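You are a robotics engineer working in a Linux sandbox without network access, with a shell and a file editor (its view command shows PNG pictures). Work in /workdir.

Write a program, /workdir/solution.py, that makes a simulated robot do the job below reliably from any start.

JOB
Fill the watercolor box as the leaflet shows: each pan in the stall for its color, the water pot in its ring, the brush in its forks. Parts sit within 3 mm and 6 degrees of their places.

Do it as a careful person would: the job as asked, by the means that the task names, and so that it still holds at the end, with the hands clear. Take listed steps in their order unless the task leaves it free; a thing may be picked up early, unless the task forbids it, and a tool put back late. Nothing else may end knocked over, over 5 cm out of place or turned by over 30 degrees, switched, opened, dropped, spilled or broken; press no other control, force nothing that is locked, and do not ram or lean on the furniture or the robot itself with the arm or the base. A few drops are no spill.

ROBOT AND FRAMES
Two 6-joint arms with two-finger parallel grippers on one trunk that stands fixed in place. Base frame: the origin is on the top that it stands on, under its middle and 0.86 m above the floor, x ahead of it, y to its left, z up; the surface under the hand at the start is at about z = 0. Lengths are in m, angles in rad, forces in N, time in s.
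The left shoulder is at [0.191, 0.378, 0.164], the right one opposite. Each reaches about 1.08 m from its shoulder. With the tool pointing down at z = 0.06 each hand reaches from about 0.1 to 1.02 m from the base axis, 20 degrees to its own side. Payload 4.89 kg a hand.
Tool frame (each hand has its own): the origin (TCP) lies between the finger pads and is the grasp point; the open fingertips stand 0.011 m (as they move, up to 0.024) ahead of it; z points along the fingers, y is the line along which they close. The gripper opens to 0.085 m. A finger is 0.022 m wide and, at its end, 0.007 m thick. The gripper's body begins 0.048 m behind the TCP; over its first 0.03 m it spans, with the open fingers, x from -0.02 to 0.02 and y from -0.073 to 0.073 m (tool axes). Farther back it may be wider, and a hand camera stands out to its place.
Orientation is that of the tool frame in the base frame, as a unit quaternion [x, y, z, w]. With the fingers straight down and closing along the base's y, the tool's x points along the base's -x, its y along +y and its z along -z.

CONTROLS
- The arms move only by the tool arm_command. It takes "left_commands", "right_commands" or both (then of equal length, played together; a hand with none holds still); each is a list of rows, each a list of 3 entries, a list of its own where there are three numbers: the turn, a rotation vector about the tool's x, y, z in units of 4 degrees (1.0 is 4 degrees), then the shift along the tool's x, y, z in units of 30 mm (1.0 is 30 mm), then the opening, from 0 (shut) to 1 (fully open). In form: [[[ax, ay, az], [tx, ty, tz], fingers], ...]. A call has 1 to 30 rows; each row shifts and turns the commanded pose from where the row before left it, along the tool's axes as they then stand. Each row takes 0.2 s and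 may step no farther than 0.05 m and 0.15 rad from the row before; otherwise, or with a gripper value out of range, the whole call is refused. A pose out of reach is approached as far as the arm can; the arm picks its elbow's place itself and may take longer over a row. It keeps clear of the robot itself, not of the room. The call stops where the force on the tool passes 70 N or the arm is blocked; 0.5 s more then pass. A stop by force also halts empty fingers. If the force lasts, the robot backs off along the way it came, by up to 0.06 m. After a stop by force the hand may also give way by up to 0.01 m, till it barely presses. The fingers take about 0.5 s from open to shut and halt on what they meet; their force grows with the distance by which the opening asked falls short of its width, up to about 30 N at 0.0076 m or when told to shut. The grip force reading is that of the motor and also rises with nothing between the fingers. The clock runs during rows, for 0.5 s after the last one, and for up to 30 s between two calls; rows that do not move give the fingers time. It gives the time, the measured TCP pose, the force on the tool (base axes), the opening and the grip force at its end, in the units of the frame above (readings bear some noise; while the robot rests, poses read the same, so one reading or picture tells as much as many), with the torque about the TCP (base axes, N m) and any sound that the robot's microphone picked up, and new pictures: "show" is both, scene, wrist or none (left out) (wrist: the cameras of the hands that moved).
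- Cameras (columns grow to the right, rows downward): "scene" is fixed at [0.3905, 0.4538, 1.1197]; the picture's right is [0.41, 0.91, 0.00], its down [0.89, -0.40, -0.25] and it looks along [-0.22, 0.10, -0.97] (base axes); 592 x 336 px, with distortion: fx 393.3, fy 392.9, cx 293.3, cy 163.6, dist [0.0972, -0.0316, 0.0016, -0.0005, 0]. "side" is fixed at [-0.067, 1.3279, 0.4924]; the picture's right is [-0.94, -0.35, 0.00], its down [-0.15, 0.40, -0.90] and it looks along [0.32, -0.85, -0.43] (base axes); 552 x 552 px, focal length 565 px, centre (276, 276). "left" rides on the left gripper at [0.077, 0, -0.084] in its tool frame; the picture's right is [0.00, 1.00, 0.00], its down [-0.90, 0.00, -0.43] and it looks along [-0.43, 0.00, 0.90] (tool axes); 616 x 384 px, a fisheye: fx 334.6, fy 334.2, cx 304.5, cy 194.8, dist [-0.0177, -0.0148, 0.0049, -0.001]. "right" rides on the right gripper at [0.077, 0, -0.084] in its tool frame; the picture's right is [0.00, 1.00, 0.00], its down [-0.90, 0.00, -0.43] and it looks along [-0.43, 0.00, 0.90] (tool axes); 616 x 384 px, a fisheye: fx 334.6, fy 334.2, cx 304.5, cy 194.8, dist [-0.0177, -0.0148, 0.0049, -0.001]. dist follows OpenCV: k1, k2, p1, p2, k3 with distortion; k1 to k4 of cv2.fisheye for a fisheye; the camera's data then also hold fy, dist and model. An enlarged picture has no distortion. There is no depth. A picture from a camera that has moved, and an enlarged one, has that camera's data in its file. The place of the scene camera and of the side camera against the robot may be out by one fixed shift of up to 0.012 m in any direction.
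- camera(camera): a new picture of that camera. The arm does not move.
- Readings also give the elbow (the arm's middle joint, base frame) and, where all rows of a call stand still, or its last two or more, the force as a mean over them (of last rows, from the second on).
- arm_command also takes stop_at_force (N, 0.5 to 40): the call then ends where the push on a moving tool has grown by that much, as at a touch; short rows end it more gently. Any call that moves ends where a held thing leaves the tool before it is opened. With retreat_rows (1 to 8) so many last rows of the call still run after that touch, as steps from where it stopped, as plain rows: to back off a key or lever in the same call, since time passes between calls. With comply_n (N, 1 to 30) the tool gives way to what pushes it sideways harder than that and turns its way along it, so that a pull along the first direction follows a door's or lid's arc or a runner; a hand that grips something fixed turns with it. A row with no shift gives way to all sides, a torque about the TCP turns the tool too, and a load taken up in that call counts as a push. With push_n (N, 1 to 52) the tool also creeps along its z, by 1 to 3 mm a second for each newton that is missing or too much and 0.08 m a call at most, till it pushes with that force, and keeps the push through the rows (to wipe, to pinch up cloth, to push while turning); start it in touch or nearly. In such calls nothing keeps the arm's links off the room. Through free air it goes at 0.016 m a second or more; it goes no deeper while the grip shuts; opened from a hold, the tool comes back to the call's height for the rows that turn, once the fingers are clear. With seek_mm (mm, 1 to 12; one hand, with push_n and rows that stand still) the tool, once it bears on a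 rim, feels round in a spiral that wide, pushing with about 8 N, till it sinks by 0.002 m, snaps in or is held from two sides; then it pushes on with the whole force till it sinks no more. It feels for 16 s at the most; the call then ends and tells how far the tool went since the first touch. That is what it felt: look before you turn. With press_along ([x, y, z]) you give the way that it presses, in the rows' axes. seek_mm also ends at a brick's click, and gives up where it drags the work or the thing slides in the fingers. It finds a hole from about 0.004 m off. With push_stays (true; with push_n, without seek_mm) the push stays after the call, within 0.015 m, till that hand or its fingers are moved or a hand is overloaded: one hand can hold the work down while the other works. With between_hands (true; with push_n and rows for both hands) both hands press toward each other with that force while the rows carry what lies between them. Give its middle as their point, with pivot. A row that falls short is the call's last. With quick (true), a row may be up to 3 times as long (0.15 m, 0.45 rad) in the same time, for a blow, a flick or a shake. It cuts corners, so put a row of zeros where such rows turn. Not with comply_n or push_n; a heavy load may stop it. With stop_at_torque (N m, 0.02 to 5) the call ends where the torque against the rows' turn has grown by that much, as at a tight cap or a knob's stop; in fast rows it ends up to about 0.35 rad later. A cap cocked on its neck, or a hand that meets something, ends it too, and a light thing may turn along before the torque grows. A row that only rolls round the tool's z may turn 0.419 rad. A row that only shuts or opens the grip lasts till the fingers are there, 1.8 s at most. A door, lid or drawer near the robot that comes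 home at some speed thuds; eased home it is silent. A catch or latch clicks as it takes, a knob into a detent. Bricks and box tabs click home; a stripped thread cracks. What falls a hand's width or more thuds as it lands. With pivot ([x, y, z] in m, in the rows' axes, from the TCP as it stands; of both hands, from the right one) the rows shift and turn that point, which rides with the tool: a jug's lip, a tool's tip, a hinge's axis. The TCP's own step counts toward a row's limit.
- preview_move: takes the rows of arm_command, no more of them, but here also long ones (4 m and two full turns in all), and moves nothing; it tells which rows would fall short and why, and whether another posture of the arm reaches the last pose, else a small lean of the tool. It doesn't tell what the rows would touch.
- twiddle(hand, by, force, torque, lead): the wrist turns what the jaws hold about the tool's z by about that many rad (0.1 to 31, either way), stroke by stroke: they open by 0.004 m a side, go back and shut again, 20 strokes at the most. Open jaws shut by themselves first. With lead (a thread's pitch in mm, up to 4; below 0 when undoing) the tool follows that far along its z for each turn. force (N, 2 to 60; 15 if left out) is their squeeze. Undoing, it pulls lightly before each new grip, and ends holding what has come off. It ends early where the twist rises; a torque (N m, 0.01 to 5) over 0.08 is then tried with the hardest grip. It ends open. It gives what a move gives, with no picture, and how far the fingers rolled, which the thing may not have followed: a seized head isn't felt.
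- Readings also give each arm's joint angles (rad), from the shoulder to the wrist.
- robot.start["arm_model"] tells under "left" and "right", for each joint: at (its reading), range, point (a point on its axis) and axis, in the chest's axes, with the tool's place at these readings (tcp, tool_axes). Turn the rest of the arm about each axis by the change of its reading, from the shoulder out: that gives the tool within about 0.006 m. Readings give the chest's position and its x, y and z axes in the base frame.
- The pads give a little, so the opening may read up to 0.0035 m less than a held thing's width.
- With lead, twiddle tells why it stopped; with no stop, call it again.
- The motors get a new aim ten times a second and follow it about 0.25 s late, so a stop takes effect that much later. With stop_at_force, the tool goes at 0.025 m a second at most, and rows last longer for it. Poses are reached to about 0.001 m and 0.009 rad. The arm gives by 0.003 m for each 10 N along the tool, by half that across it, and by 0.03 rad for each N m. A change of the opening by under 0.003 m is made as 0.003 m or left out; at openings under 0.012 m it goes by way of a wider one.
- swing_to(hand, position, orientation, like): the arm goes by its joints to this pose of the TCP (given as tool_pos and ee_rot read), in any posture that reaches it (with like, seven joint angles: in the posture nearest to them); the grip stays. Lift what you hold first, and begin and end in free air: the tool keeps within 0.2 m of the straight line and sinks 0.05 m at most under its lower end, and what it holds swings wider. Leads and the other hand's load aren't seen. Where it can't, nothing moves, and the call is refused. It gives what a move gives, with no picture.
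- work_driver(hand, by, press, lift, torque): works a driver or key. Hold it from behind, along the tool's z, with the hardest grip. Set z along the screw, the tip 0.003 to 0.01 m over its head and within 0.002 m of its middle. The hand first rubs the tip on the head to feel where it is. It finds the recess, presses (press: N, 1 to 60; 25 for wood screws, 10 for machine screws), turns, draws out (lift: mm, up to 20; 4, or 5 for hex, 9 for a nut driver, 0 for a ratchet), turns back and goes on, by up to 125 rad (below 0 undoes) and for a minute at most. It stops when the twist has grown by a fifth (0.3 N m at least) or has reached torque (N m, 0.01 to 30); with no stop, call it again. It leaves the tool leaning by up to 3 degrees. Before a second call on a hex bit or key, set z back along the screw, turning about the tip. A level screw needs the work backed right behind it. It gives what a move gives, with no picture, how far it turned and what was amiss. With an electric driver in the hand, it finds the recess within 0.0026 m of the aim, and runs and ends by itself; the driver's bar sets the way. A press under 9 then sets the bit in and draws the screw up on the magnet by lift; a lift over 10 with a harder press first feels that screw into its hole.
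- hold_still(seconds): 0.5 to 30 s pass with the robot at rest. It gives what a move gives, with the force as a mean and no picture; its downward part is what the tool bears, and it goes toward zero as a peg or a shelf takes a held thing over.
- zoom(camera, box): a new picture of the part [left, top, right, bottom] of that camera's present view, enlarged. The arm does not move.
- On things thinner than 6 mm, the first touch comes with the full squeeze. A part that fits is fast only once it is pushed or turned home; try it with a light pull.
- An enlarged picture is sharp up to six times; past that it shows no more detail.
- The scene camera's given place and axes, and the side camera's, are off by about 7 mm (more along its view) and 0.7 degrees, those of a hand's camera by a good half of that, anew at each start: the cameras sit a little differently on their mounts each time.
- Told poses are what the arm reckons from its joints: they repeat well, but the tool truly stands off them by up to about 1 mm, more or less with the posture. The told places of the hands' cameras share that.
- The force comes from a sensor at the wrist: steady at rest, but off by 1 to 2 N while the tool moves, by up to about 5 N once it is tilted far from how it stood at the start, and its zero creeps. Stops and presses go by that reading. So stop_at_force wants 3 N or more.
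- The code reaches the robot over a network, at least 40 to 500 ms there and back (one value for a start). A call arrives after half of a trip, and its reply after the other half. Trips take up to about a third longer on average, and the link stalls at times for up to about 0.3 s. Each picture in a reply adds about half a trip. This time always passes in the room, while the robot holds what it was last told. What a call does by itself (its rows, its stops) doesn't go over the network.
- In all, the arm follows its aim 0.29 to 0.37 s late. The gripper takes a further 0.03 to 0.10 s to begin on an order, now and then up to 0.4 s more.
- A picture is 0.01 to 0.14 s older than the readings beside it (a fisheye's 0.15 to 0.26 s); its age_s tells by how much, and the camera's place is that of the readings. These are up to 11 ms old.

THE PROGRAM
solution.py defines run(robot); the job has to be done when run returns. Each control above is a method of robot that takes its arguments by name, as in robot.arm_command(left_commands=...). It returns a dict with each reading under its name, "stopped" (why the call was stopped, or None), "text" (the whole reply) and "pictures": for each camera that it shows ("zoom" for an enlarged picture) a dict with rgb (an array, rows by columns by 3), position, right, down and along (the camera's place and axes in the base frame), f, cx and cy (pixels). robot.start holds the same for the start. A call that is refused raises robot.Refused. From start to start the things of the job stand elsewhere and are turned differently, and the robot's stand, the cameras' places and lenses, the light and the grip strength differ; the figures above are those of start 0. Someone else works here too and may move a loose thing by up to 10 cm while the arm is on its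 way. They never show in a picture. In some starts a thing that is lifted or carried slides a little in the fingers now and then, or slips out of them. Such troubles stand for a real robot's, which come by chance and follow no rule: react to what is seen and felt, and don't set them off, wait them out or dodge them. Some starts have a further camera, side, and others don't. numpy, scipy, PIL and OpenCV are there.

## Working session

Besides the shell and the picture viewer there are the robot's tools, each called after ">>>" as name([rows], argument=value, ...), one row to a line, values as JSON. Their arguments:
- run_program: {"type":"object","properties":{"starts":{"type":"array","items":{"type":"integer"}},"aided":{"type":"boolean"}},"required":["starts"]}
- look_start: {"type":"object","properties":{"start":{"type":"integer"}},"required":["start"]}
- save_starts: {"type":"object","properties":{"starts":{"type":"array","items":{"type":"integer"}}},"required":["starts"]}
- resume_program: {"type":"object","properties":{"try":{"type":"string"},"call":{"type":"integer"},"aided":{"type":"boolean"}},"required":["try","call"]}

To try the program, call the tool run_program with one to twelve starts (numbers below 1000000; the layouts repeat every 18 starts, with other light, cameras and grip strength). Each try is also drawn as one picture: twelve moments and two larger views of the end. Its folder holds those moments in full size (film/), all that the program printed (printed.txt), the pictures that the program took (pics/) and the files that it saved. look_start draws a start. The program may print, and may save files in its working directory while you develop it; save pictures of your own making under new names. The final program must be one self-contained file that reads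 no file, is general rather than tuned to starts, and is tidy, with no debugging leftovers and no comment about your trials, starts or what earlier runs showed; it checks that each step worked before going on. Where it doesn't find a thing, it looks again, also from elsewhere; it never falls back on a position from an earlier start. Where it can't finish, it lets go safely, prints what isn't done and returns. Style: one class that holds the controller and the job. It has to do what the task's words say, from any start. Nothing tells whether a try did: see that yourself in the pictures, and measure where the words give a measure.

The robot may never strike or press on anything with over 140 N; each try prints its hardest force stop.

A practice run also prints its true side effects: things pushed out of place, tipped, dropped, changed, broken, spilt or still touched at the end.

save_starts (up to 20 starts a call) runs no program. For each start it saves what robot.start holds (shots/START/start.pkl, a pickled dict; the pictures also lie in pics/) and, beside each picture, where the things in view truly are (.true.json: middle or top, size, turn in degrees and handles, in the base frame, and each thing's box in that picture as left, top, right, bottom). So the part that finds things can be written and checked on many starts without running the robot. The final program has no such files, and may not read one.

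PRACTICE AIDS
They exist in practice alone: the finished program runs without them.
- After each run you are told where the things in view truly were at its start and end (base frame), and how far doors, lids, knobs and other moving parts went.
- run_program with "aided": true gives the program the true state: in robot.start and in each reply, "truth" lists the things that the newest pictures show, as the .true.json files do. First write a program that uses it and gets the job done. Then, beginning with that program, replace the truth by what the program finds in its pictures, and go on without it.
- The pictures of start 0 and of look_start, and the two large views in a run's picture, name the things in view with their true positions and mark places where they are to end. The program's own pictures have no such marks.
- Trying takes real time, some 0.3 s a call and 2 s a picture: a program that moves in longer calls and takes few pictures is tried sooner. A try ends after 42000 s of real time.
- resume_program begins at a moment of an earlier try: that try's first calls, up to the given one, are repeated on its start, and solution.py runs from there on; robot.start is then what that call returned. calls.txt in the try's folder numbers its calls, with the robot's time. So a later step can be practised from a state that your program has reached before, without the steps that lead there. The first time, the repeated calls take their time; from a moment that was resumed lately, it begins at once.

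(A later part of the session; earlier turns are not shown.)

>>> run_program(starts=[0,1,3,4,5,6,7,8], aided=true)

```text
start 0: the program ran to its end; ended at 115 s after 77 calls; force stops 0; side effects: none; picture: runs/009_start0/film.png
truly, at the start (base frame, m): paint pan middle [0.253, 0.667, 0.016], turned 130.0 degrees; paint pan middle [0.352, 0.668, 0.016], turned 97.0 degrees; paint pan middle [0.269, 0.22, 0.016], turned -75.0 degrees; paint pan middle [0.144, 0.762, 0.008], turned -3.0 degrees; paint pan middle [0.328, 0.8, 0.016], turned 77.0 degrees; paint pan middle [0.233, 0.312, 0.016], turned 23.0 degrees; paint pan middle [0.223, 0.803, 0.016], turned 164.0 degrees; paint pan middle [0.177, 0.222, 0.016], turned -161.0 degrees; paint pan middle [0.148, 0.834, 0.013], turned -101.0 degrees; paint pan middle [0.291, 0.346, 0.016], turned -149.0 degrees; water pot middle [0.266, 0.73, 0.025], turned 52.0 degrees; pocket brush middle [0.356, 0.308, 0.013], turned -90.0 degrees; airbrush colour cup middle [0.38, 0.91, 0.016], turned 90.0 degrees; glass mulling slab middle [0.52, -0.05, 0.005], turned -90.0 degrees; airbrush colour cup middle [0.38, 0.97, 0.016], turned 90.0 degrees; ink bottle middle [0.767, 0.063, 0.321], turned -89.0 degrees
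truly, at the end (base frame, m): paint pan middle [0.253, 0.667, 0.016], turned 130.0 degrees; paint pan middle [0.352, 0.668, 0.016], turned 97.0 degrees; paint pan middle [0.269, 0.22, 0.016], turned -75.0 degrees; paint pan middle [0.144, 0.762, 0.008], turned -3.0 degrees; paint pan middle [0.328, 0.8, 0.016], turned 77.0 degrees; paint pan middle [0.233, 0.312, 0.016], turned 23.0 degrees; paint pan middle [0.223, 0.803, 0.016], turned 164.0 degrees; paint pan middle [0.177, 0.222, 0.016], turned -161.0 degrees; paint pan middle [0.148, 0.834, 0.013], turned -101.0 degrees; paint pan middle [0.291, 0.346, 0.016], turned -149.0 degrees; water pot middle [0.266, 0.73, 0.025], turned 52.0 degrees; pocket brush middle [0.356, 0.308, 0.013], turned -90.0 degrees; paint rag middle [0.256, 0.092, 0.001], its own corners [[0.336, 0.02, 0.001], [0.328, 0.168, 0.003], [0.181, 0.162, 0.003], [0.189, 0.015, 0.002]], 100% lying open; rinsing jar middle [0.49, 0.23, 0.05], turned 90.0 degrees; watercolor box middle [0.28, 0.52, 0.02], turned -90.0 degrees; watercolor parts board middle [0.28, 0.52, 0.006], turned -90.0 degrees
truly, parts that move: ultrasonic run key slides from 0 (shut) to 4 (open) mm: -0 at the start, -0 to -0 on the way, -0 at the end

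start 1: the program ran to its end; ended at 109 s after 77 calls; force stops 0; side effects: none; picture: runs/009_start1/film.png
truly, at the start (base frame, m): paint pan middle [0.214, 0.228, 0.016], turned 162.0 degrees; paint pan middle [0.351, 0.66, 0.016], turned -14.0 degrees; paint pan middle [0.159, 0.197, 0.013], turned 2.0 degrees; paint pan middle [0.336, 0.735, 0.016], turned -139.0 degrees; paint pan middle [0.21, 0.765, 0.016], turned 97.0 degrees; paint pan middle [0.15, 0.303, 0.013], turned -65.0 degrees; paint pan middle [0.405, 0.82, 0.015], turned -149.0 degrees; paint pan middle [0.219, 0.276, 0.016], turned -104.0 degrees; paint pan middle [0.278, 0.844, 0.013], turned 40.0 degrees; paint pan middle [0.205, 0.368, 0.016], turned -85.0 degrees; water pot middle [0.19, 0.829, 0.025], turned 98.0 degrees; pocket brush middle [0.356, 0.308, 0.013], turned -90.0 degrees; ink bottle middle [0.762, 0.113, 0.321], turned -71.0 degrees; yellow t-shirt middle [0.242, 0.97, 0.032], its own corners (two of the hem, then the upper outer ends) [[0.186, 0.932, 0.001], [0.226, 0.953, 0.001], [0.322, 0.922, 0.005], [0.203, 1.061, 0.001]], the middle of its top edge [0.318, 1.017, 0.009], 23% lying open; ink bottle middle [0.783, 0.18, 0.321], turned -84.0 degrees; rinsing jar middle [0.49, 0.23, 0.05], turned 90.0 degrees
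truly, at the end (base frame, m): paint pan middle [0.214, 0.228, 0.016], turned 162.0 degrees; paint pan middle [0.351, 0.66, 0.016], turned -14.0 degrees; paint pan middle [0.159, 0.197, 0.013], turned 2.0 degrees; paint pan middle [0.336, 0.735, 0.016], turned -139.0 degrees; paint pan middle [0.21, 0.765, 0.016], turned 97.0 degrees; paint pan middle [0.15, 0.303, 0.013], turned -65.0 degrees; paint pan middle [0.405, 0.82, 0.015], turned -149.0 degrees; paint pan middle [0.219, 0.276, 0.016], turned -104.0 degrees; paint pan middle [0.278, 0.844, 0.013], turned 40.0 degrees; paint pan middle [0.205, 0.368, 0.016], turned -85.0 degrees; water pot middle [0.19, 0.829, 0.025], turned 98.0 degrees; pocket brush middle [0.356, 0.308, 0.013], turned -90.0 degrees; paint rag middle [0.256, 0.092, 0.001], its own corners [[0.336, 0.02, 0.001], [0.328, 0.168, 0.003], [0.181, 0.162, 0.003], [0.189, 0.015, 0.002]], 100% lying open; glass muller middle [0.33, -0.05, 0.05], turned 90.0 degrees; painting bench top right drawer middle [0.277, 0.22, -0.13], slid to 0.0 (shut 0.0, open 0.601); rinsing jar middle [0.49, 0.23, 0.05], turned 90.0 degrees
truly, parts that move: ultrasonic run key slides from 0 (shut) to 4 (open) mm: -0 at the start, -0 to -0 on the way, -0 at the end; painting bench top left drawer slides from 0 (shut) to 601 (open) mm: 0 at the start, 0 to 0 on the way, 0 at the end; painting bench top right drawer slides from 0 (shut) to 601 (open) mm: 0 at the start, 0 to 0 on the way, 0 at the end

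start 3: the program ran to its end; ended at 118 s after 77 calls; force stops 0; side effects: none; picture: runs/009_start3/film.png
truly, at the start (base frame, m): paint pan middle [0.412, 0.238, 0.013], turned -140.0 degrees; paint pan middle [0.24, 0.847, 0.012], turned 63.0 degrees; paint pan middle [0.336, 0.203, 0.014], turned -163.0 degrees; paint pan middle [0.334, 0.73, 0.016], turned -12.0 degrees; paint pan middle [0.413, 0.715, 0.008], turned -178.0 degrees; paint pan middle [0.146, 0.22, 0.013], turned 65.0 degrees; paint pan middle [0.415, 0.84, 0.008], turned 58.0 degrees; paint pan middle [0.309, 0.272, 0.016], turned -94.0 degrees; paint pan middle [0.301, 0.668, 0.016], turned -96.0 degrees; paint pan middle [0.228, 0.202, 0.014], turned -40.0 degrees; water pot middle [0.212, 0.672, 0.025], turned -118.0 degrees; pocket brush middle [0.356, 0.308, 0.013], turned -90.0 degrees; yellow t-shirt middle [0.242, 0.97, 0.032], its own corners (two of the hem, then the upper outer ends) [[0.186, 0.932, 0.001], [0.226, 0.953, 0.001], [0.322, 0.922, 0.005], [0.203, 1.061, 0.001]], the middle of its top edge [0.318, 1.017, 0.009], 23% lying open; ink bottle middle [0.762, 0.113, 0.321], turned -71.0 degrees; rinsing jar middle [0.49, 0.23, 0.05], turned 90.0 degrees; airbrush colour cup middle [0.38, 0.91, 0.016], turned 90.0 degrees
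truly, at the end (base frame, m): paint pan middle [0.412, 0.238, 0.013], turned -140.0 degrees; paint pan middle [0.24, 0.847, 0.012], turned 63.0 degrees; paint pan middle [0.336, 0.203, 0.014], turned -163.0 degrees; paint pan middle [0.334, 0.73, 0.016], turned -12.0 degrees; paint pan middle [0.413, 0.715, 0.008], turned -178.0 degrees; paint pan middle [0.146, 0.22, 0.013], turned 65.0 degrees; paint pan middle [0.415, 0.84, 0.008], turned 58.0 degrees; paint pan middle [0.309, 0.272, 0.016], turned -94.0 degrees; paint pan middle [0.301, 0.668, 0.016], turned -96.0 degrees; paint pan middle [0.228, 0.202, 0.014], turned -40.0 degrees; water pot middle [0.212, 0.672, 0.025], turned -118.0 degrees; pocket brush middle [0.356, 0.308, 0.013], turned -90.0 degrees; paint rag middle [0.256, 0.092, 0.001], its own corners [[0.336, 0.02, 0.001], [0.328, 0.168, 0.003], [0.181, 0.162, 0.003], [0.189, 0.015, 0.002]], 100% lying open; rinsing jar middle [0.49, 0.23, 0.05], turned 90.0 degrees; glass muller middle [0.33, -0.05, 0.05], turned 90.0 degrees; watercolor box middle [0.28, 0.52, 0.02], turned -90.0 degrees
truly, parts that move: ultrasonic run key slides from 0 (shut) to 4 (open) mm: -0 at the start, -0 to -0 on the way, -0 at the end

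start 4: the program ran to its end; ended at 106 s after 77 calls; force stops 0; side effects: none; picture: runs/009_start4/film.png
truly, at the start (base frame, m): paint pan middle [0.291, 0.288, 0.016], turned 31.0 degrees; paint pan middle [0.163, 0.769, 0.016], turned -89.0 degrees; paint pan middle [0.238, 0.216, 0.016], turned -77.0 degrees; paint pan middle [0.343, 0.672, 0.016], turned -173.0 degrees; paint pan middle [0.145, 0.838, 0.008], turned -16.0 degrees; paint pan middle [0.15, 0.286, 0.012], turned -180.0 degrees; paint pan middle [0.264, 0.824, 0.016], turned -134.0 degrees; paint pan middle [0.166, 0.233, 0.016], turned -135.0 degrees; paint pan middle [0.365, 0.821, 0.016], turned 120.0 degrees; paint pan middle [0.294, 0.689, 0.016], turned -71.0 degrees; water pot middle [0.183, 0.697, 0.025], turned 127.0 degrees; pocket brush middle [0.356, 0.308, 0.013], turned -90.0 degrees; airbrush colour cup middle [0.38, 0.91, 0.016], turned 90.0 degrees; airbrush colour cup middle [0.38, 0.97, 0.016], turned 90.0 degrees; ultrasonic run key middle [0.471, 0.858, 0.03], slid to -0.0 (shut 0.0, open 0.004); yellow t-shirt middle [0.242, 0.97, 0.032], its own corners (two of the hem, then the upper outer ends) [[0.186, 0.932, 0.001], [0.226, 0.953, 0.001], [0.322, 0.922, 0.005], [0.203, 1.061, 0.001]], the middle of its top edge [0.318, 1.017, 0.009], 23% lying open
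truly, at the end (base frame, m): paint pan middle [0.291, 0.288, 0.016], turned 31.0 degrees; paint pan middle [0.163, 0.769, 0.016], turned -89.0 degrees; paint pan middle [0.238, 0.216, 0.016], turned -77.0 degrees; paint pan middle [0.343, 0.672, 0.016], turned -173.0 degrees; paint pan middle [0.145, 0.838, 0.008], turned -16.0 degrees; paint pan middle [0.15, 0.286, 0.012], turned -180.0 degrees; paint pan middle [0.264, 0.824, 0.016], turned -134.0 degrees; paint pan middle [0.166, 0.233, 0.016], turned -135.0 degrees; paint pan middle [0.365, 0.821, 0.016], turned 120.0 degrees; paint pan middle [0.294, 0.689, 0.016], turned -71.0 degrees; water pot middle [0.183, 0.697, 0.025], turned 127.0 degrees; pocket brush middle [0.356, 0.308, 0.013], turned -90.0 degrees; paint rag middle [0.256, 0.092, 0.001], its own corners [[0.336, 0.02, 0.001], [0.328, 0.168, 0.003], [0.181, 0.162, 0.003], [0.189, 0.015, 0.002]], 100% lying open; glass muller middle [0.33, -0.05, 0.05], turned 90.0 degrees; wooden palette middle [0.28, -0.23, 0.003], turned -86.0 degrees; watercolor box middle [0.28, 0.52, 0.02], turned -90.0 degrees
truly, parts that move: ultrasonic run key slides from 0 (shut) to 4 (open) mm: -0 at the start, -0 to -0 on the way, -0 at the end

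start 5: the program ran to its end; ended at 110 s after 77 calls; force stops 0; side effects: none; picture: runs/009_start5/film.png
truly, at the start (base frame, m): paint pan middle [0.317, 0.256, 0.016], turned 30.0 degrees; paint pan middle [0.213, 0.799, 0.016], turned 50.0 degrees; paint pan middle [0.404, 0.25, 0.015], turned -74.0 degrees; paint pan middle [0.413, 0.779, 0.012], turned 1.0 degrees; paint pan middle [0.205, 0.672, 0.016], turned -88.0 degrees; paint pan middle [0.163, 0.217, 0.016], turned -70.0 degrees; paint pan middle [0.344, 0.747, 0.016], turned 98.0 degrees; paint pan middle [0.414, 0.347, 0.013], turned 59.0 degrees; paint pan middle [0.257, 0.687, 0.016], turned 70.0 degrees; paint pan middle [0.241, 0.381, 0.016], turned -73.0 degrees; water pot middle [0.311, 0.807, 0.025], turned -54.0 degrees; pocket brush middle [0.356, 0.308, 0.013], turned -90.0 degrees; glass mulling slab middle [0.52, -0.05, 0.005], turned -90.0 degrees; glass muller middle [0.33, -0.05, 0.05], turned 90.0 degrees; ink bottle middle [0.767, 0.063, 0.321], turned -89.0 degrees; ink bottle middle [0.78, -0.007, 0.321], turned -59.0 degrees
truly, at the end (base frame, m): paint pan middle [0.317, 0.256, 0.016], turned 30.0 degrees; paint pan middle [0.213, 0.799, 0.016], turned 50.0 degrees; paint pan middle [0.404, 0.25, 0.015], turned -74.0 degrees; paint pan middle [0.413, 0.779, 0.012], turned 1.0 degrees; paint pan middle [0.205, 0.672, 0.016], turned -88.0 degrees; paint pan middle [0.163, 0.217, 0.016], turned -70.0 degrees; paint pan middle [0.344, 0.747, 0.016], turned 98.0 degrees; paint pan middle [0.414, 0.347, 0.013], turned 59.0 degrees; paint pan middle [0.257, 0.687, 0.016], turned 70.0 degrees; paint pan middle [0.241, 0.381, 0.016], turned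 -73.0 degrees; water pot middle [0.311, 0.807, 0.025], turned -54.0 degrees; pocket brush middle [0.356, 0.308, 0.013], turned -90.0 degrees; paint rag middle [0.256, 0.092, 0.001], its own corners [[0.336, 0.02, 0.001], [0.328, 0.168, 0.003], [0.181, 0.162, 0.003], [0.189, 0.015, 0.002]], 100% lying open; rinsing jar middle [0.49, 0.23, 0.05], turned 90.0 degrees; glass muller middle [0.33, -0.05, 0.05], turned 90.0 degrees; watercolor box middle [0.28, 0.52, 0.02], turned -90.0 degrees
truly, parts that move: ultrasonic run key slides from 0 (shut) to 4 (open) mm: -0 at the start, -0 to -0 on the way, -0 at the end

start 6: the program ran to its end; ended at 116 s after 77 calls; force stops 0; side effects: none; picture: runs/009_start6/film.png
truly, at the start (base frame, m): paint pan middle [0.275, 0.368, 0.016], turned -98.0 degrees; paint pan middle [0.234, 0.759, 0.016], turned 44.0 degrees; paint pan middle [0.273, 0.206, 0.015], turned 160.0 degrees; paint pan middle [0.357, 0.673, 0.016], turned -9.0 degrees; paint pan middle [0.145, 0.799, 0.012], turned -10.0 degrees; paint pan middle [0.305, 0.302, 0.016], turned -68.0 degrees; paint pan middle [0.321, 0.775, 0.016], turned 75.0 degrees; paint pan middle [0.208, 0.318, 0.016], turned 131.0 degrees; paint pan middle [0.214, 0.68, 0.016], turned -115.0 degrees; paint pan middle [0.182, 0.226, 0.016], turned -158.0 degrees; water pot middle [0.282, 0.838, 0.023], turned 8.0 degrees; pocket brush middle [0.356, 0.308, 0.013], turned -90.0 degrees; airbrush colour cup middle [0.38, 0.91, 0.016], turned 90.0 degrees; airbrush colour cup middle [0.38, 0.97, 0.016], turned 90.0 degrees; yellow t-shirt middle [0.242, 0.97, 0.032], its own corners (two of the hem, then the upper outer ends) [[0.186, 0.932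, 0.001], [0.226, 0.953, 0.001], [0.322, 0.922, 0.005], [0.203, 1.061, 0.001]], the middle of its top edge [0.318, 1.017, 0.009], 23% lying open; ultrasonic run key middle [0.471, 0.858, 0.03], slid to -0.0 (shut 0.0, open 0.004)
truly, at the end (base frame, m): paint pan middle [0.275, 0.368, 0.016], turned -98.0 degrees; paint pan middle [0.234, 0.759, 0.016], turned 44.0 degrees; paint pan middle [0.273, 0.206, 0.015], turned 160.0 degrees; paint pan middle [0.357, 0.673, 0.016], turned -9.0 degrees; paint pan middle [0.145, 0.799, 0.012], turned -10.0 degrees; paint pan middle [0.305, 0.302, 0.016], turned -68.0 degrees; paint pan middle [0.321, 0.775, 0.016], turned 75.0 degrees; paint pan middle [0.208, 0.318, 0.016], turned 131.0 degrees; paint pan middle [0.214, 0.68, 0.016], turned -115.0 degrees; paint pan middle [0.182, 0.226, 0.016], turned -158.0 degrees; water pot middle [0.282, 0.838, 0.023], turned 8.0 degrees; pocket brush middle [0.356, 0.308, 0.013], turned -90.0 degrees; paint rag middle [0.256, 0.092, 0.001], its own corners [[0.336, 0.02, 0.001], [0.328, 0.168, 0.003], [0.181, 0.162, 0.003], [0.189, 0.015, 0.002]], 100% lying open; rinsing jar middle [0.49, 0.23, 0.05], turned 90.0 degrees; painting bench top right drawer middle [0.277, 0.22, -0.13], slid to 0.0 (shut 0.0, open 0.601); glass muller middle [0.33, -0.05, 0.05], turned 90.0 degrees
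truly, parts that move: ultrasonic run key slides from 0 (shut) to 4 (open) mm: -0 at the start, -0 to -0 on the way, -0 at the end; painting bench top left drawer slides from 0 (shut) to 601 (open) mm: 0 at the start, 0 to 0 on the way, 0 at the end; painting bench top right drawer slides from 0 (shut) to 601 (open) mm: 0 at the start, 0 to 0 on the way, 0 at the end

start 7: the program ran to its end; ended at 123 s after 77 calls; force stops 0; side effects: none; picture: runs/009_start7/film.png
truly, at the start (base frame, m): paint pan middle [0.244, 0.374, 0.016], turned 172.0 degrees; paint pan middle [0.41, 0.758, 0.013], turned 60.0 degrees; paint pan middle [0.295, 0.204, 0.014], turned -50.0 degrees; paint pan middle [0.246, 0.761, 0.016], turned 153.0 degrees; paint pan middle [0.243, 0.825, 0.016], turned -173.0 degrees; paint pan middle [0.273, 0.284, 0.016], turned -116.0 degrees; paint pan middle [0.393, 0.672, 0.016], turned -106.0 degrees; paint pan middle [0.221, 0.197, 0.013], turned -122.0 degrees; paint pan middle [0.307, 0.789, 0.016], turned -160.0 degrees; paint pan middle [0.182, 0.339, 0.016], turned 154.0 degrees; water pot middle [0.306, 0.676, 0.025], turned 123.0 degrees; pocket brush middle [0.356, 0.308, 0.013], turned -90.0 degrees; yellow t-shirt middle [0.242, 0.97, 0.032], its own corners (two of the hem, then the upper outer ends) [[0.186, 0.932, 0.001], [0.226, 0.953, 0.001], [0.322, 0.922, 0.005], [0.203, 1.061, 0.001]], the middle of its top edge [0.318, 1.017, 0.009], 23% lying open; ink bottle middle [0.767, 0.063, 0.321], turned -89.0 degrees; ink bottle middle [0.762, 0.113, 0.321], turned -71.0 degrees; ink bottle middle [0.78, -0.007, 0.321], turned -59.0 degrees
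truly, at the end (base frame, m): paint pan middle [0.244, 0.374, 0.016], turned 172.0 degrees; paint pan middle [0.41, 0.758, 0.013], turned 60.0 degrees; paint pan middle [0.295, 0.204, 0.014], turned -50.0 degrees; paint pan middle [0.246, 0.761, 0.016], turned 153.0 degrees; paint pan middle [0.243, 0.825, 0.016], turned -173.0 degrees; paint pan middle [0.273, 0.284, 0.016], turned -116.0 degrees; paint pan middle [0.393, 0.672, 0.016], turned -106.0 degrees; paint pan middle [0.221, 0.197, 0.013], turned -122.0 degrees; paint pan middle [0.307, 0.789, 0.016], turned -160.0 degrees; paint pan middle [0.182, 0.339, 0.016], turned 154.0 degrees; water pot middle [0.306, 0.676, 0.025], turned 123.0 degrees; pocket brush middle [0.356, 0.308, 0.013], turned -90.0 degrees; rinsing jar middle [0.49, 0.23, 0.05], turned 90.0 degrees; watercolor box middle [0.28, 0.52, 0.02], turned -90.0 degrees; watercolor parts board middle [0.28, 0.52, 0.006], turned -90.0 degrees; paint rag middle [0.256, 0.092, 0.001], its own corners [[0.336, 0.02, 0.001], [0.328, 0.168, 0.003], [0.181, 0.162, 0.003], [0.189, 0.015, 0.002]], 100% lying open
truly, parts that move: ultrasonic run key slides from 0 (shut) to 4 (open) mm: -0 at the start, -0 to -0 on the way, -0 at the end

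start 8: the program ran to its end; ended at 103 s after 77 calls; force stops 0; side effects: none; picture: runs/009_start8/film.png
truly, at the start (base frame, m): paint pan middle [0.322, 0.349, 0.016], turned 174.0 degrees; paint pan middle [0.297, 0.846, 0.012], turned 16.0 degrees; paint pan middle [0.231, 0.31, 0.016], turned -10.0 degrees; paint pan middle [0.357, 0.679, 0.016], turned 121.0 degrees; paint pan middle [0.408, 0.8, 0.014], turned -62.0 degrees; paint pan middle [0.197, 0.373, 0.016], turned 157.0 degrees; paint pan middle [0.36, 0.731, 0.016], turned 4.0 degrees; paint pan middle [0.205, 0.202, 0.014], turned 47.0 degrees; paint pan middle [0.264, 0.368, 0.016], turned 33.0 degrees; paint pan middle [0.312, 0.256, 0.016], turned -72.0 degrees; water pot middle [0.3, 0.764, 0.025], turned 126.0 degrees; pocket brush middle [0.356, 0.308, 0.013], turned -90.0 degrees; yellow t-shirt middle [0.242, 0.97, 0.032], its own corners (two of the hem, then the upper outer ends) [[0.186, 0.932, 0.001], [0.226, 0.953, 0.001], [0.322, 0.922, 0.005], [0.203, 1.061, 0.001]], the middle of its top edge [0.318, 1.017, 0.009], 23% lying open; glass mulling slab middle [0.52, -0.05, 0.005], turned -90.0 degrees; glass muller middle [0.33, -0.05, 0.05], turned 90.0 degrees; airbrush colour cup middle [0.38, 0.91, 0.016], turned 90.0 degrees
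truly, at the end (base frame, m): paint pan middle [0.322, 0.349, 0.016], turned 174.0 degrees; paint pan middle [0.297, 0.846, 0.012], turned 16.0 degrees; paint pan middle [0.231, 0.31, 0.016], turned -10.0 degrees; paint pan middle [0.357, 0.679, 0.016], turned 121.0 degrees; paint pan middle [0.408, 0.8, 0.014], turned -62.0 degrees; paint pan middle [0.197, 0.373, 0.016], turned 157.0 degrees; paint pan middle [0.36, 0.731, 0.016], turned 4.0 degrees; paint pan middle [0.205, 0.202, 0.014], turned 47.0 degrees; paint pan middle [0.264, 0.368, 0.016], turned 33.0 degrees; paint pan middle [0.312, 0.256, 0.016], turned -72.0 degrees; water pot middle [0.3, 0.764, 0.025], turned 126.0 degrees; pocket brush middle [0.356, 0.308, 0.013], turned -90.0 degrees; paint rag middle [0.256, 0.092, 0.001], its own corners [[0.336, 0.02, 0.001], [0.328, 0.168, 0.003], [0.181, 0.162, 0.003], [0.189, 0.015, 0.002]], 100% lying open; glass muller middle [0.33, -0.05, 0.05], turned 90.0 degrees; rinsing jar middle [0.49, 0.23, 0.05], turned 90.0 degrees; wooden palette middle [0.28, -0.23, 0.003], turned -86.0 degrees
truly, parts that move: ultrasonic run key slides from 0 (shut) to 4 (open) mm: -0 at the start, -0 to -0 on the way, -0 at the end
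```

>>> run_program(starts=[9,10,11,12,13,15,16,17], aided=true)

```text
start 9: the program ran to its end; ended at 114 s after 77 calls; force stops 0; side effects: none; picture: runs/010_start9/film.png
truly, at the start (base frame, m): paint pan middle [0.405, 0.377, 0.015], turned 121.0 degrees; paint pan middle [0.279, 0.782, 0.016], turned -89.0 degrees; paint pan middle [0.143, 0.227, 0.008], turned -167.0 degrees; paint pan middle [0.302, 0.669, 0.016], turned -129.0 degrees; paint pan middle [0.197, 0.729, 0.016], turned 26.0 degrees; paint pan middle [0.258, 0.271, 0.016], turned 22.0 degrees; paint pan middle [0.13, 0.722, 0.008], turned -54.0 degrees; paint pan middle [0.344, 0.199, 0.013], turned -146.0 degrees; paint pan middle [0.264, 0.841, 0.013], turned 33.0 degrees; paint pan middle [0.184, 0.323, 0.016], turned -37.0 degrees; water pot middle [0.388, 0.775, 0.025], turned -137.0 degrees; pocket brush middle [0.356, 0.308, 0.013], turned -90.0 degrees; glass mulling slab middle [0.52, -0.05, 0.005], turned -90.0 degrees; airbrush colour cup middle [0.38, 0.91, 0.016], turned 90.0 degrees; glass muller middle [0.33, -0.05, 0.05], turned 90.0 degrees; airbrush colour cup middle [0.38, 0.97, 0.016], turned 90.0 degrees
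truly, at the end (base frame, m): paint pan middle [0.405, 0.377, 0.015], turned 121.0 degrees; paint pan middle [0.279, 0.782, 0.016], turned -89.0 degrees; paint pan middle [0.143, 0.227, 0.008], turned -167.0 degrees; paint pan middle [0.302, 0.669, 0.016], turned -129.0 degrees; paint pan middle [0.197, 0.729, 0.016], turned 26.0 degrees; paint pan middle [0.258, 0.271, 0.016], turned 22.0 degrees; paint pan middle [0.13, 0.722, 0.008], turned -54.0 degrees; paint pan middle [0.344, 0.199, 0.013], turned -146.0 degrees; paint pan middle [0.264, 0.841, 0.013], turned 33.0 degrees; paint pan middle [0.184, 0.323, 0.016], turned -37.0 degrees; water pot middle [0.388, 0.775, 0.025], turned -137.0 degrees; pocket brush middle [0.356, 0.308, 0.013], turned -90.0 degrees; rinsing jar middle [0.49, 0.23, 0.05], turned 90.0 degrees; paint rag middle [0.256, 0.092, 0.001], its own corners [[0.336, 0.02, 0.001], [0.328, 0.168, 0.003], [0.181, 0.162, 0.003], [0.189, 0.015, 0.002]], 100% lying open; glass muller middle [0.33, -0.05, 0.05], turned 90.0 degrees; brush pot middle [0.64, 0.23, 0.06], turned 90.0 degrees
truly, parts that move: ultrasonic run key slides from 0 (shut) to 4 (open) mm: -0 at the start, -0 to -0 on the way, -0 at the end

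start 10: the program ran to its end; ended at 115 s after 77 calls; force stops 0; side effects: none; picture: runs/010_start10/film.png
truly, at the start (base frame, m): paint pan middle [0.398, 0.341, 0.016], turned -139.0 degrees; paint pan middle [0.383, 0.707, 0.016], turned 5.0 degrees; paint pan middle [0.195, 0.378, 0.016], turned -44.0 degrees; paint pan middle [0.303, 0.672, 0.016], turned -25.0 degrees; paint pan middle [0.269, 0.78, 0.016], turned -149.0 degrees; paint pan middle [0.259, 0.269, 0.016], turned 175.0 degrees; paint pan middle [0.191, 0.757, 0.016], turned -39.0 degrees; paint pan middle [0.163, 0.212, 0.016], turned -35.0 degrees; paint pan middle [0.337, 0.794, 0.016], turned 95.0 degrees; paint pan middle [0.317, 0.283, 0.016], turned -33.0 degrees; water pot middle [0.394, 0.807, 0.025], turned -84.0 degrees; pocket brush middle [0.356, 0.308, 0.013], turned -90.0 degrees; yellow t-shirt middle [0.242, 0.97, 0.032], its own corners (two of the hem, then the upper outer ends) [[0.186, 0.932, 0.001], [0.226, 0.953, 0.001], [0.322, 0.922, 0.005], [0.203, 1.061, 0.001]], the middle of its top edge [0.318, 1.017, 0.009], 23% lying open; airbrush colour cup middle [0.38, 0.91, 0.016], turned 90.0 degrees; airbrush colour cup middle [0.38, 0.97, 0.016], turned 90.0 degrees; glass muller middle [0.33, -0.05, 0.05], turned 90.0 degrees
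truly, at the end (base frame, m): paint pan middle [0.398, 0.341, 0.016], turned -139.0 degrees; paint pan middle [0.383, 0.707, 0.016], turned 5.0 degrees; paint pan middle [0.195, 0.378, 0.016], turned -44.0 degrees; paint pan middle [0.303, 0.672, 0.016], turned -25.0 degrees; paint pan middle [0.269, 0.78, 0.016], turned -149.0 degrees; paint pan middle [0.259, 0.269, 0.016], turned 175.0 degrees; paint pan middle [0.191, 0.757, 0.016], turned -39.0 degrees; paint pan middle [0.163, 0.212, 0.016], turned -35.0 degrees; paint pan middle [0.337, 0.794, 0.016], turned 95.0 degrees; paint pan middle [0.317, 0.283, 0.016], turned -33.0 degrees; water pot middle [0.394, 0.807, 0.025], turned -84.0 degrees; pocket brush middle [0.356, 0.308, 0.013], turned -90.0 degrees; paint rag middle [0.256, 0.092, 0.001], its own corners [[0.336, 0.02, 0.001], [0.328, 0.168, 0.003], [0.181, 0.162, 0.003], [0.189, 0.015, 0.002]], 100% lying open; painting bench top right drawer middle [0.277, 0.22, -0.13], slid to 0.0 (shut 0.0, open 0.601); glass muller middle [0.33, -0.05, 0.05], turned 90.0 degrees; rinsing jar middle [0.49, 0.23, 0.05], turned 90.0 degrees
truly, parts that move: ultrasonic run key slides from 0 (shut) to 4 (open) mm: -0 at the start, -0 to -0 on the way, -0 at the end; painting bench top left drawer slides from 0 (shut) to 601 (open) mm: 0 at the start, 0 to 0 on the way, 0 at the end; painting bench top right drawer slides from 0 (shut) to 601 (open) mm: 0 at the start, 0 to 0 on the way, 0 at the end

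start 11: the program ran to its end; ended at 105 s after 77 calls; force stops 0; side effects: none; picture: runs/010_start11/film.png
truly, at the start (base frame, m): paint pan middle [0.41, 0.311, 0.013], turned -130.0 degrees; paint pan middle [0.18, 0.677, 0.016], turned -89.0 degrees; paint pan middle [0.259, 0.222, 0.016], turned 24.0 degrees; paint pan middle [0.269, 0.767, 0.016], turned -133.0 degrees; paint pan middle [0.186, 0.787, 0.016], turned 76.0 degrees; paint pan middle [0.3, 0.288, 0.016], turned 111.0 degrees; paint pan middle [0.334, 0.796, 0.016], turned 73.0 degrees; paint pan middle [0.154, 0.222, 0.014], turned 27.0 degrees; paint pan middle [0.313, 0.677, 0.016], turned -32.0 degrees; paint pan middle [0.26, 0.37, 0.016], turned 131.0 degrees; water pot middle [0.388, 0.705, 0.025], turned 25.0 degrees; pocket brush middle [0.356, 0.308, 0.013], turned -90.0 degrees; airbrush colour cup middle [0.38, 0.91, 0.016], turned 90.0 degrees; airbrush colour cup middle [0.38, 0.97, 0.016], turned 90.0 degrees; ultrasonic run key middle [0.471, 0.858, 0.03], slid to -0.0 (shut 0.0, open 0.004); yellow t-shirt middle [0.242, 0.97, 0.032], its own corners (two of the hem, then the upper outer ends) [[0.186, 0.932, 0.001], [0.226, 0.953, 0.001], [0.322, 0.922, 0.005], [0.203, 1.061, 0.001]], the middle of its top edge [0.318, 1.017, 0.009], 23% lying open
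truly, at the end (base frame, m): paint pan middle [0.41, 0.311, 0.013], turned -130.0 degrees; paint pan middle [0.18, 0.677, 0.016], turned -89.0 degrees; paint pan middle [0.259, 0.222, 0.016], turned 24.0 degrees; paint pan middle [0.269, 0.767, 0.016], turned -133.0 degrees; paint pan middle [0.186, 0.787, 0.016], turned 76.0 degrees; paint pan middle [0.3, 0.288, 0.016], turned 111.0 degrees; paint pan middle [0.334, 0.796, 0.016], turned 73.0 degrees; paint pan middle [0.154, 0.222, 0.014], turned 27.0 degrees; paint pan middle [0.313, 0.677, 0.016], turned -32.0 degrees; paint pan middle [0.26, 0.37, 0.016], turned 131.0 degrees; water pot middle [0.388, 0.705, 0.025], turned 25.0 degrees; pocket brush middle [0.356, 0.308, 0.013], turned -90.0 degrees; paint rag middle [0.256, 0.092, 0.001], its own corners [[0.336, 0.02, 0.001], [0.328, 0.168, 0.003], [0.181, 0.162, 0.003], [0.189, 0.015, 0.002]], 100% lying open; glass muller middle [0.33, -0.05, 0.05], turned 90.0 degrees; wooden palette middle [0.28, -0.23, 0.003], turned -86.0 degrees; glass mulling slab middle [0.52, -0.05, 0.005], turned -90.0 degrees
truly, parts that move: ultrasonic run key slides from 0 (shut) to 4 (open) mm: -0 at the start, -0 to -0 on the way, -0 at the end

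start 12: the program ran to its end; ended at 121 s after 77 calls; force stops 0; side effects: none; picture: runs/010_start12/film.png
truly, at the start (base frame, m): paint pan middle [0.3, 0.277, 0.016], turned 166.0 degrees; paint pan middle [0.247, 0.676, 0.016], turned -180.0 degrees; paint pan middle [0.398, 0.3, 0.016], turned -143.0 degrees; paint pan middle [0.352, 0.665, 0.016], turned 42.0 degrees; paint pan middle [0.332, 0.837, 0.014], turned 170.0 degrees; paint pan middle [0.237, 0.2, 0.013], turned 131.0 degrees; paint pan middle [0.346, 0.758, 0.016], turned -39.0 degrees; paint pan middle [0.171, 0.292, 0.016], turned -179.0 degrees; paint pan middle [0.232, 0.815, 0.016], turned 74.0 degrees; paint pan middle [0.317, 0.331, 0.016], turned -172.0 degrees; water pot middle [0.195, 0.674, 0.025], turned -10.0 degrees; pocket brush middle [0.356, 0.308, 0.013], turned -90.0 degrees; airbrush colour cup middle [0.38, 0.91, 0.016], turned 90.0 degrees; airbrush colour cup middle [0.38, 0.97, 0.016], turned 90.0 degrees; ultrasonic run key middle [0.471, 0.858, 0.03], slid to -0.0 (shut 0.0, open 0.004); yellow t-shirt middle [0.242, 0.97, 0.032], its own corners (two of the hem, then the upper outer ends) [[0.186, 0.932, 0.001], [0.226, 0.953, 0.001], [0.322, 0.922, 0.005], [0.203, 1.061, 0.001]], the middle of its top edge [0.318, 1.017, 0.009], 23% lying open
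truly, at the end (base frame, m): paint pan middle [0.3, 0.277, 0.016], turned 166.0 degrees; paint pan middle [0.247, 0.676, 0.016], turned -180.0 degrees; paint pan middle [0.398, 0.3, 0.016], turned -143.0 degrees; paint pan middle [0.352, 0.665, 0.016], turned 42.0 degrees; paint pan middle [0.332, 0.837, 0.014], turned 170.0 degrees; paint pan middle [0.237, 0.2, 0.013], turned 131.0 degrees; paint pan middle [0.346, 0.758, 0.016], turned -39.0 degrees; paint pan middle [0.171, 0.292, 0.016], turned -179.0 degrees; paint pan middle [0.232, 0.815, 0.016], turned 74.0 degrees; paint pan middle [0.317, 0.331, 0.016], turned -172.0 degrees; water pot middle [0.195, 0.674, 0.025], turned -10.0 degrees; pocket brush middle [0.356, 0.308, 0.013], turned -90.0 degrees; paint rag middle [0.256, 0.092, 0.001], its own corners [[0.336, 0.02, 0.001], [0.328, 0.168, 0.003], [0.181, 0.162, 0.003], [0.189, 0.015, 0.002]], 100% lying open; rinsing jar middle [0.49, 0.23, 0.05], turned 90.0 degrees; glass muller middle [0.33, -0.05, 0.05], turned 90.0 degrees; watercolor box middle [0.28, 0.52, 0.02], turned -90.0 degrees
truly, parts that move: ultrasonic run key slides from 0 (shut) to 4 (open) mm: -0 at the start, -0 to -0 on the way, -0 at the end

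start 13: the program ran to its end; ended at 114 s after 77 calls; force stops 0; side effects: none; picture: runs/010_start13/film.png
truly, at the start (base frame, m): paint pan middle [0.408, 0.328, 0.014], turned -144.0 degrees; paint pan middle [0.267, 0.726, 0.016], turned -68.0 degrees; paint pan middle [0.292, 0.227, 0.016], turned 151.0 degrees; paint pan middle [0.381, 0.811, 0.016], turned -131.0 degrees; paint pan middle [0.156, 0.844, 0.012], turned -49.0 degrees; paint pan middle [0.166, 0.331, 0.016], turned 49.0 degrees; paint pan middle [0.384, 0.752, 0.016], turned -12.0 degrees; paint pan middle [0.157, 0.199, 0.013], turned -17.0 degrees; paint pan middle [0.171, 0.767, 0.016], turned -161.0 degrees; paint pan middle [0.221, 0.323, 0.016], turned -140.0 degrees; water pot middle [0.271, 0.784, 0.025], turned -126.0 degrees; pocket brush middle [0.356, 0.308, 0.013], turned -90.0 degrees; airbrush colour cup middle [0.38, 0.91, 0.016], turned 90.0 degrees; airbrush colour cup middle [0.38, 0.97, 0.016], turned 90.0 degrees; yellow t-shirt middle [0.242, 0.97, 0.032], its own corners (two of the hem, then the upper outer ends) [[0.186, 0.932, 0.001], [0.226, 0.953, 0.001], [0.322, 0.922, 0.005], [0.203, 1.061, 0.001]], the middle of its top edge [0.318, 1.017, 0.009], 23% lying open; ultrasonic run key middle [0.471, 0.858, 0.03], slid to -0.0 (shut 0.0, open 0.004)
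truly, at the end (base frame, m): paint pan middle [0.408, 0.328, 0.014], turned -144.0 degrees; paint pan middle [0.267, 0.726, 0.016], turned -68.0 degrees; paint pan middle [0.292, 0.227, 0.016], turned 151.0 degrees; paint pan middle [0.381, 0.811, 0.016], turned -131.0 degrees; paint pan middle [0.156, 0.844, 0.012], turned -49.0 degrees; paint pan middle [0.166, 0.331, 0.016], turned 49.0 degrees; paint pan middle [0.384, 0.752, 0.016], turned -12.0 degrees; paint pan middle [0.157, 0.199, 0.013], turned -17.0 degrees; paint pan middle [0.171, 0.767, 0.016], turned -161.0 degrees; paint pan middle [0.221, 0.323, 0.016], turned -140.0 degrees; water pot middle [0.271, 0.784, 0.025], turned -126.0 degrees; pocket brush middle [0.356, 0.308, 0.013], turned -90.0 degrees; paint rag middle [0.256, 0.092, 0.001], its own corners [[0.336, 0.02, 0.001], [0.328, 0.168, 0.003], [0.181, 0.162, 0.003], [0.189, 0.015, 0.002]], 100% lying open; painting bench top right drawer middle [0.277, 0.22, -0.13], slid to 0.0 (shut 0.0, open 0.601); glass muller middle [0.33, -0.05, 0.05], turned 90.0 degrees; wooden palette middle [0.28, -0.23, 0.003], turned -86.0 degrees
truly, parts that move: ultrasonic run key slides from 0 (shut) to 4 (open) mm: -0 at the start, -0 to -0 on the way, -0 at the end; painting bench top left drawer slides from 0 (shut) to 601 (open) mm: 0 at the start, 0 to 0 on the way, 0 at the end; painting bench top right drawer slides from 0 (shut) to 601 (open) mm: 0 at the start, 0 to 0 on the way, 0 at the end

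start 15: the program ran to its end; ended at 107 s after 77 calls; force stops 0; side effects: none; picture: runs/010_start15/film.png
truly, at the start (base frame, m): paint pan middle [0.325, 0.216, 0.016], turned 104.0 degrees; paint pan middle [0.294, 0.771, 0.016], turned -151.0 degrees; paint pan middle [0.234, 0.225, 0.016], turned -89.0 degrees; paint pan middle [0.3, 0.85, 0.012], turned 90.0 degrees; paint pan middle [0.413, 0.704, 0.012], turned 90.0 degrees; paint pan middle [0.152, 0.219, 0.014], turned -43.0 degrees; paint pan middle [0.24, 0.82, 0.016], turned 72.0 degrees; paint pan middle [0.244, 0.358, 0.016], turned 152.0 degrees; paint pan middle [0.373, 0.796, 0.016], turned -144.0 degrees; paint pan middle [0.408, 0.309, 0.014], turned -151.0 degrees; water pot middle [0.353, 0.701, 0.025], turned -115.0 degrees; pocket brush middle [0.356, 0.308, 0.013], turned -90.0 degrees; watercolor leaflet middle [0.571, 0.563, 0.133], turned -89.0 degrees; glass muller middle [0.33, -0.05, 0.05], turned 90.0 degrees; paint rag middle [0.256, 0.092, 0.001], its own corners [[0.336, 0.02, 0.001], [0.328, 0.168, 0.003], [0.181, 0.162, 0.003], [0.189, 0.015, 0.002]], 100% lying open; rinsing jar middle [0.49, 0.23, 0.05], turned 90.0 degrees
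truly, at the end (base frame, m): paint pan middle [0.325, 0.216, 0.016], turned 104.0 degrees; paint pan middle [0.294, 0.771, 0.016], turned -151.0 degrees; paint pan middle [0.234, 0.225, 0.016], turned -89.0 degrees; paint pan middle [0.3, 0.85, 0.012], turned 90.0 degrees; paint pan middle [0.413, 0.704, 0.012], turned 90.0 degrees; paint pan middle [0.152, 0.219, 0.014], turned -43.0 degrees; paint pan middle [0.24, 0.82, 0.016], turned 72.0 degrees; paint pan middle [0.244, 0.358, 0.016], turned 152.0 degrees; paint pan middle [0.373, 0.796, 0.016], turned -144.0 degrees; paint pan middle [0.408, 0.309, 0.014], turned -151.0 degrees; water pot middle [0.353, 0.701, 0.025], turned -115.0 degrees; pocket brush middle [0.356, 0.308, 0.013], turned -90.0 degrees; paint rag middle [0.256, 0.092, 0.001], its own corners [[0.336, 0.02, 0.001], [0.328, 0.168, 0.003], [0.181, 0.162, 0.003], [0.189, 0.015, 0.002]], 100% lying open; rinsing jar middle [0.49, 0.23, 0.05], turned 90.0 degrees; glass muller middle [0.33, -0.05, 0.05], turned 90.0 degrees; watercolor box middle [0.28, 0.52, 0.02], turned -90.0 degrees
truly, parts that move: ultrasonic run key slides from 0 (shut) to 4 (open) mm: -0 at the start, -0 to -0 on the way, -0 at the end

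start 16: the program ran to its end; ended at 135 s after 77 calls; force stops 0; side effects: none; picture: runs/010_start16/film.png
truly, at the start (base frame, m): paint pan middle [0.303, 0.235, 0.016], turned 79.0 degrees; paint pan middle [0.349, 0.789, 0.016], turned -115.0 degrees; paint pan middle [0.15, 0.312, 0.013], turned 149.0 degrees; paint pan middle [0.412, 0.657, 0.013], turned 77.0 degrees; paint pan middle [0.257, 0.67, 0.016], turned 147.0 degrees; paint pan middle [0.412, 0.247, 0.013], turned -80.0 degrees; paint pan middle [0.146, 0.835, 0.012], turned -61.0 degrees; paint pan middle [0.285, 0.376, 0.016], turned 111.0 degrees; paint pan middle [0.276, 0.803, 0.016], turned 99.0 degrees; paint pan middle [0.252, 0.194, 0.012], turned 8.0 degrees; water pot middle [0.337, 0.711, 0.025], turned 106.0 degrees; pocket brush middle [0.356, 0.308, 0.013], turned -90.0 degrees; rinsing jar middle [0.49, 0.23, 0.05], turned 90.0 degrees; glass mulling slab middle [0.52, -0.05, 0.005], turned -90.0 degrees; glass muller middle [0.33, -0.05, 0.05], turned 90.0 degrees; ink bottle middle [0.762, 0.113, 0.321], turned -71.0 degrees
truly, at the end (base frame, m): paint pan middle [0.303, 0.235, 0.016], turned 79.0 degrees; paint pan middle [0.349, 0.789, 0.016], turned -115.0 degrees; paint pan middle [0.15, 0.312, 0.013], turned 149.0 degrees; paint pan middle [0.412, 0.657, 0.013], turned 77.0 degrees; paint pan middle [0.257, 0.67, 0.016], turned 147.0 degrees; paint pan middle [0.412, 0.247, 0.013], turned -80.0 degrees; paint pan middle [0.146, 0.835, 0.012], turned -61.0 degrees; paint pan middle [0.285, 0.376, 0.016], turned 111.0 degrees; paint pan middle [0.276, 0.803, 0.016], turned 99.0 degrees; paint pan middle [0.252, 0.194, 0.012], turned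 8.0 degrees; water pot middle [0.337, 0.711, 0.025], turned 106.0 degrees; pocket brush middle [0.356, 0.308, 0.013], turned -90.0 degrees; paint rag middle [0.256, 0.092, 0.001], its own corners [[0.336, 0.02, 0.001], [0.328, 0.168, 0.003], [0.181, 0.162, 0.003], [0.189, 0.015, 0.002]], 100% lying open; rinsing jar middle [0.49, 0.23, 0.05], turned 90.0 degrees; glass muller middle [0.33, -0.05, 0.05], turned 90.0 degrees; watercolor box middle [0.28, 0.52, 0.02], turned -90.0 degrees
truly, parts that move: ultrasonic run key slides from 0 (shut) to 4 (open) mm: -0 at the start, -0 to -0 on the way, -0 at the end; painting bench top left drawer slides from 0 (shut) to 601 (open) mm: 0 at the start, 0 to 0 on the way, 0 at the end

start 17: the program ran to its end; ended at 108 s after 77 calls; force stops 0; side effects: none; picture: runs/010_start17/film.png
truly, at the start (base frame, m): paint pan middle [0.165, 0.2, 0.013], turned 4.0 degrees; paint pan middle [0.145, 0.716, 0.012], turned -155.0 degrees; paint pan middle [0.195, 0.254, 0.016], turned 96.0 degrees; paint pan middle [0.348, 0.783, 0.016], turned 179.0 degrees; paint pan middle [0.264, 0.84, 0.013], turned -27.0 degrees; paint pan middle [0.215, 0.362, 0.016], turned 122.0 degrees; paint pan middle [0.248, 0.783, 0.016], turned 171.0 degrees; paint pan middle [0.289, 0.281, 0.016], turned -159.0 degrees; paint pan middle [0.258, 0.661, 0.016], turned -46.0 degrees; paint pan middle [0.41, 0.358, 0.012], turned 0.0 degrees; water pot middle [0.349, 0.846, 0.021], turned 16.0 degrees; pocket brush middle [0.356, 0.308, 0.013], turned -90.0 degrees; glass mulling slab middle [0.52, -0.05, 0.005], turned -90.0 degrees; airbrush colour cup middle [0.38, 0.91, 0.016], turned 90.0 degrees; glass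 muller middle [0.33, -0.05, 0.05], turned 90.0 degrees; airbrush colour cup middle [0.38, 0.97, 0.016], turned 90.0 degrees
truly, at the end (base frame, m): paint pan middle [0.165, 0.2, 0.013], turned 4.0 degrees; paint pan middle [0.145, 0.716, 0.012], turned -155.0 degrees; paint pan middle [0.195, 0.254, 0.016], turned 96.0 degrees; paint pan middle [0.348, 0.783, 0.016], turned 179.0 degrees; paint pan middle [0.264, 0.84, 0.013], turned -27.0 degrees; paint pan middle [0.215, 0.362, 0.016], turned 122.0 degrees; paint pan middle [0.248, 0.783, 0.016], turned 171.0 degrees; paint pan middle [0.289, 0.281, 0.016], turned -159.0 degrees; paint pan middle [0.258, 0.661, 0.016], turned -46.0 degrees; paint pan middle [0.41, 0.358, 0.012], turned 0.0 degrees; water pot middle [0.349, 0.846, 0.021], turned 16.0 degrees; pocket brush middle [0.356, 0.308, 0.013], turned -90.0 degrees; paint rag middle [0.256, 0.092, 0.001], its own corners [[0.336, 0.02, 0.001], [0.328, 0.168, 0.003], [0.181, 0.162, 0.003], [0.189, 0.015, 0.002]], 100% lying open; glass muller middle [0.33, -0.05, 0.05], turned 90.0 degrees; rinsing jar middle [0.49, 0.23, 0.05], turned 90.0 degrees; wooden palette middle [0.28, -0.23, 0.003], turned -86.0 degrees
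truly, parts that move: ultrasonic run key slides from 0 (shut) to 4 (open) mm: -0 at the start, -0 to -0 on the way, -0 at the end
```

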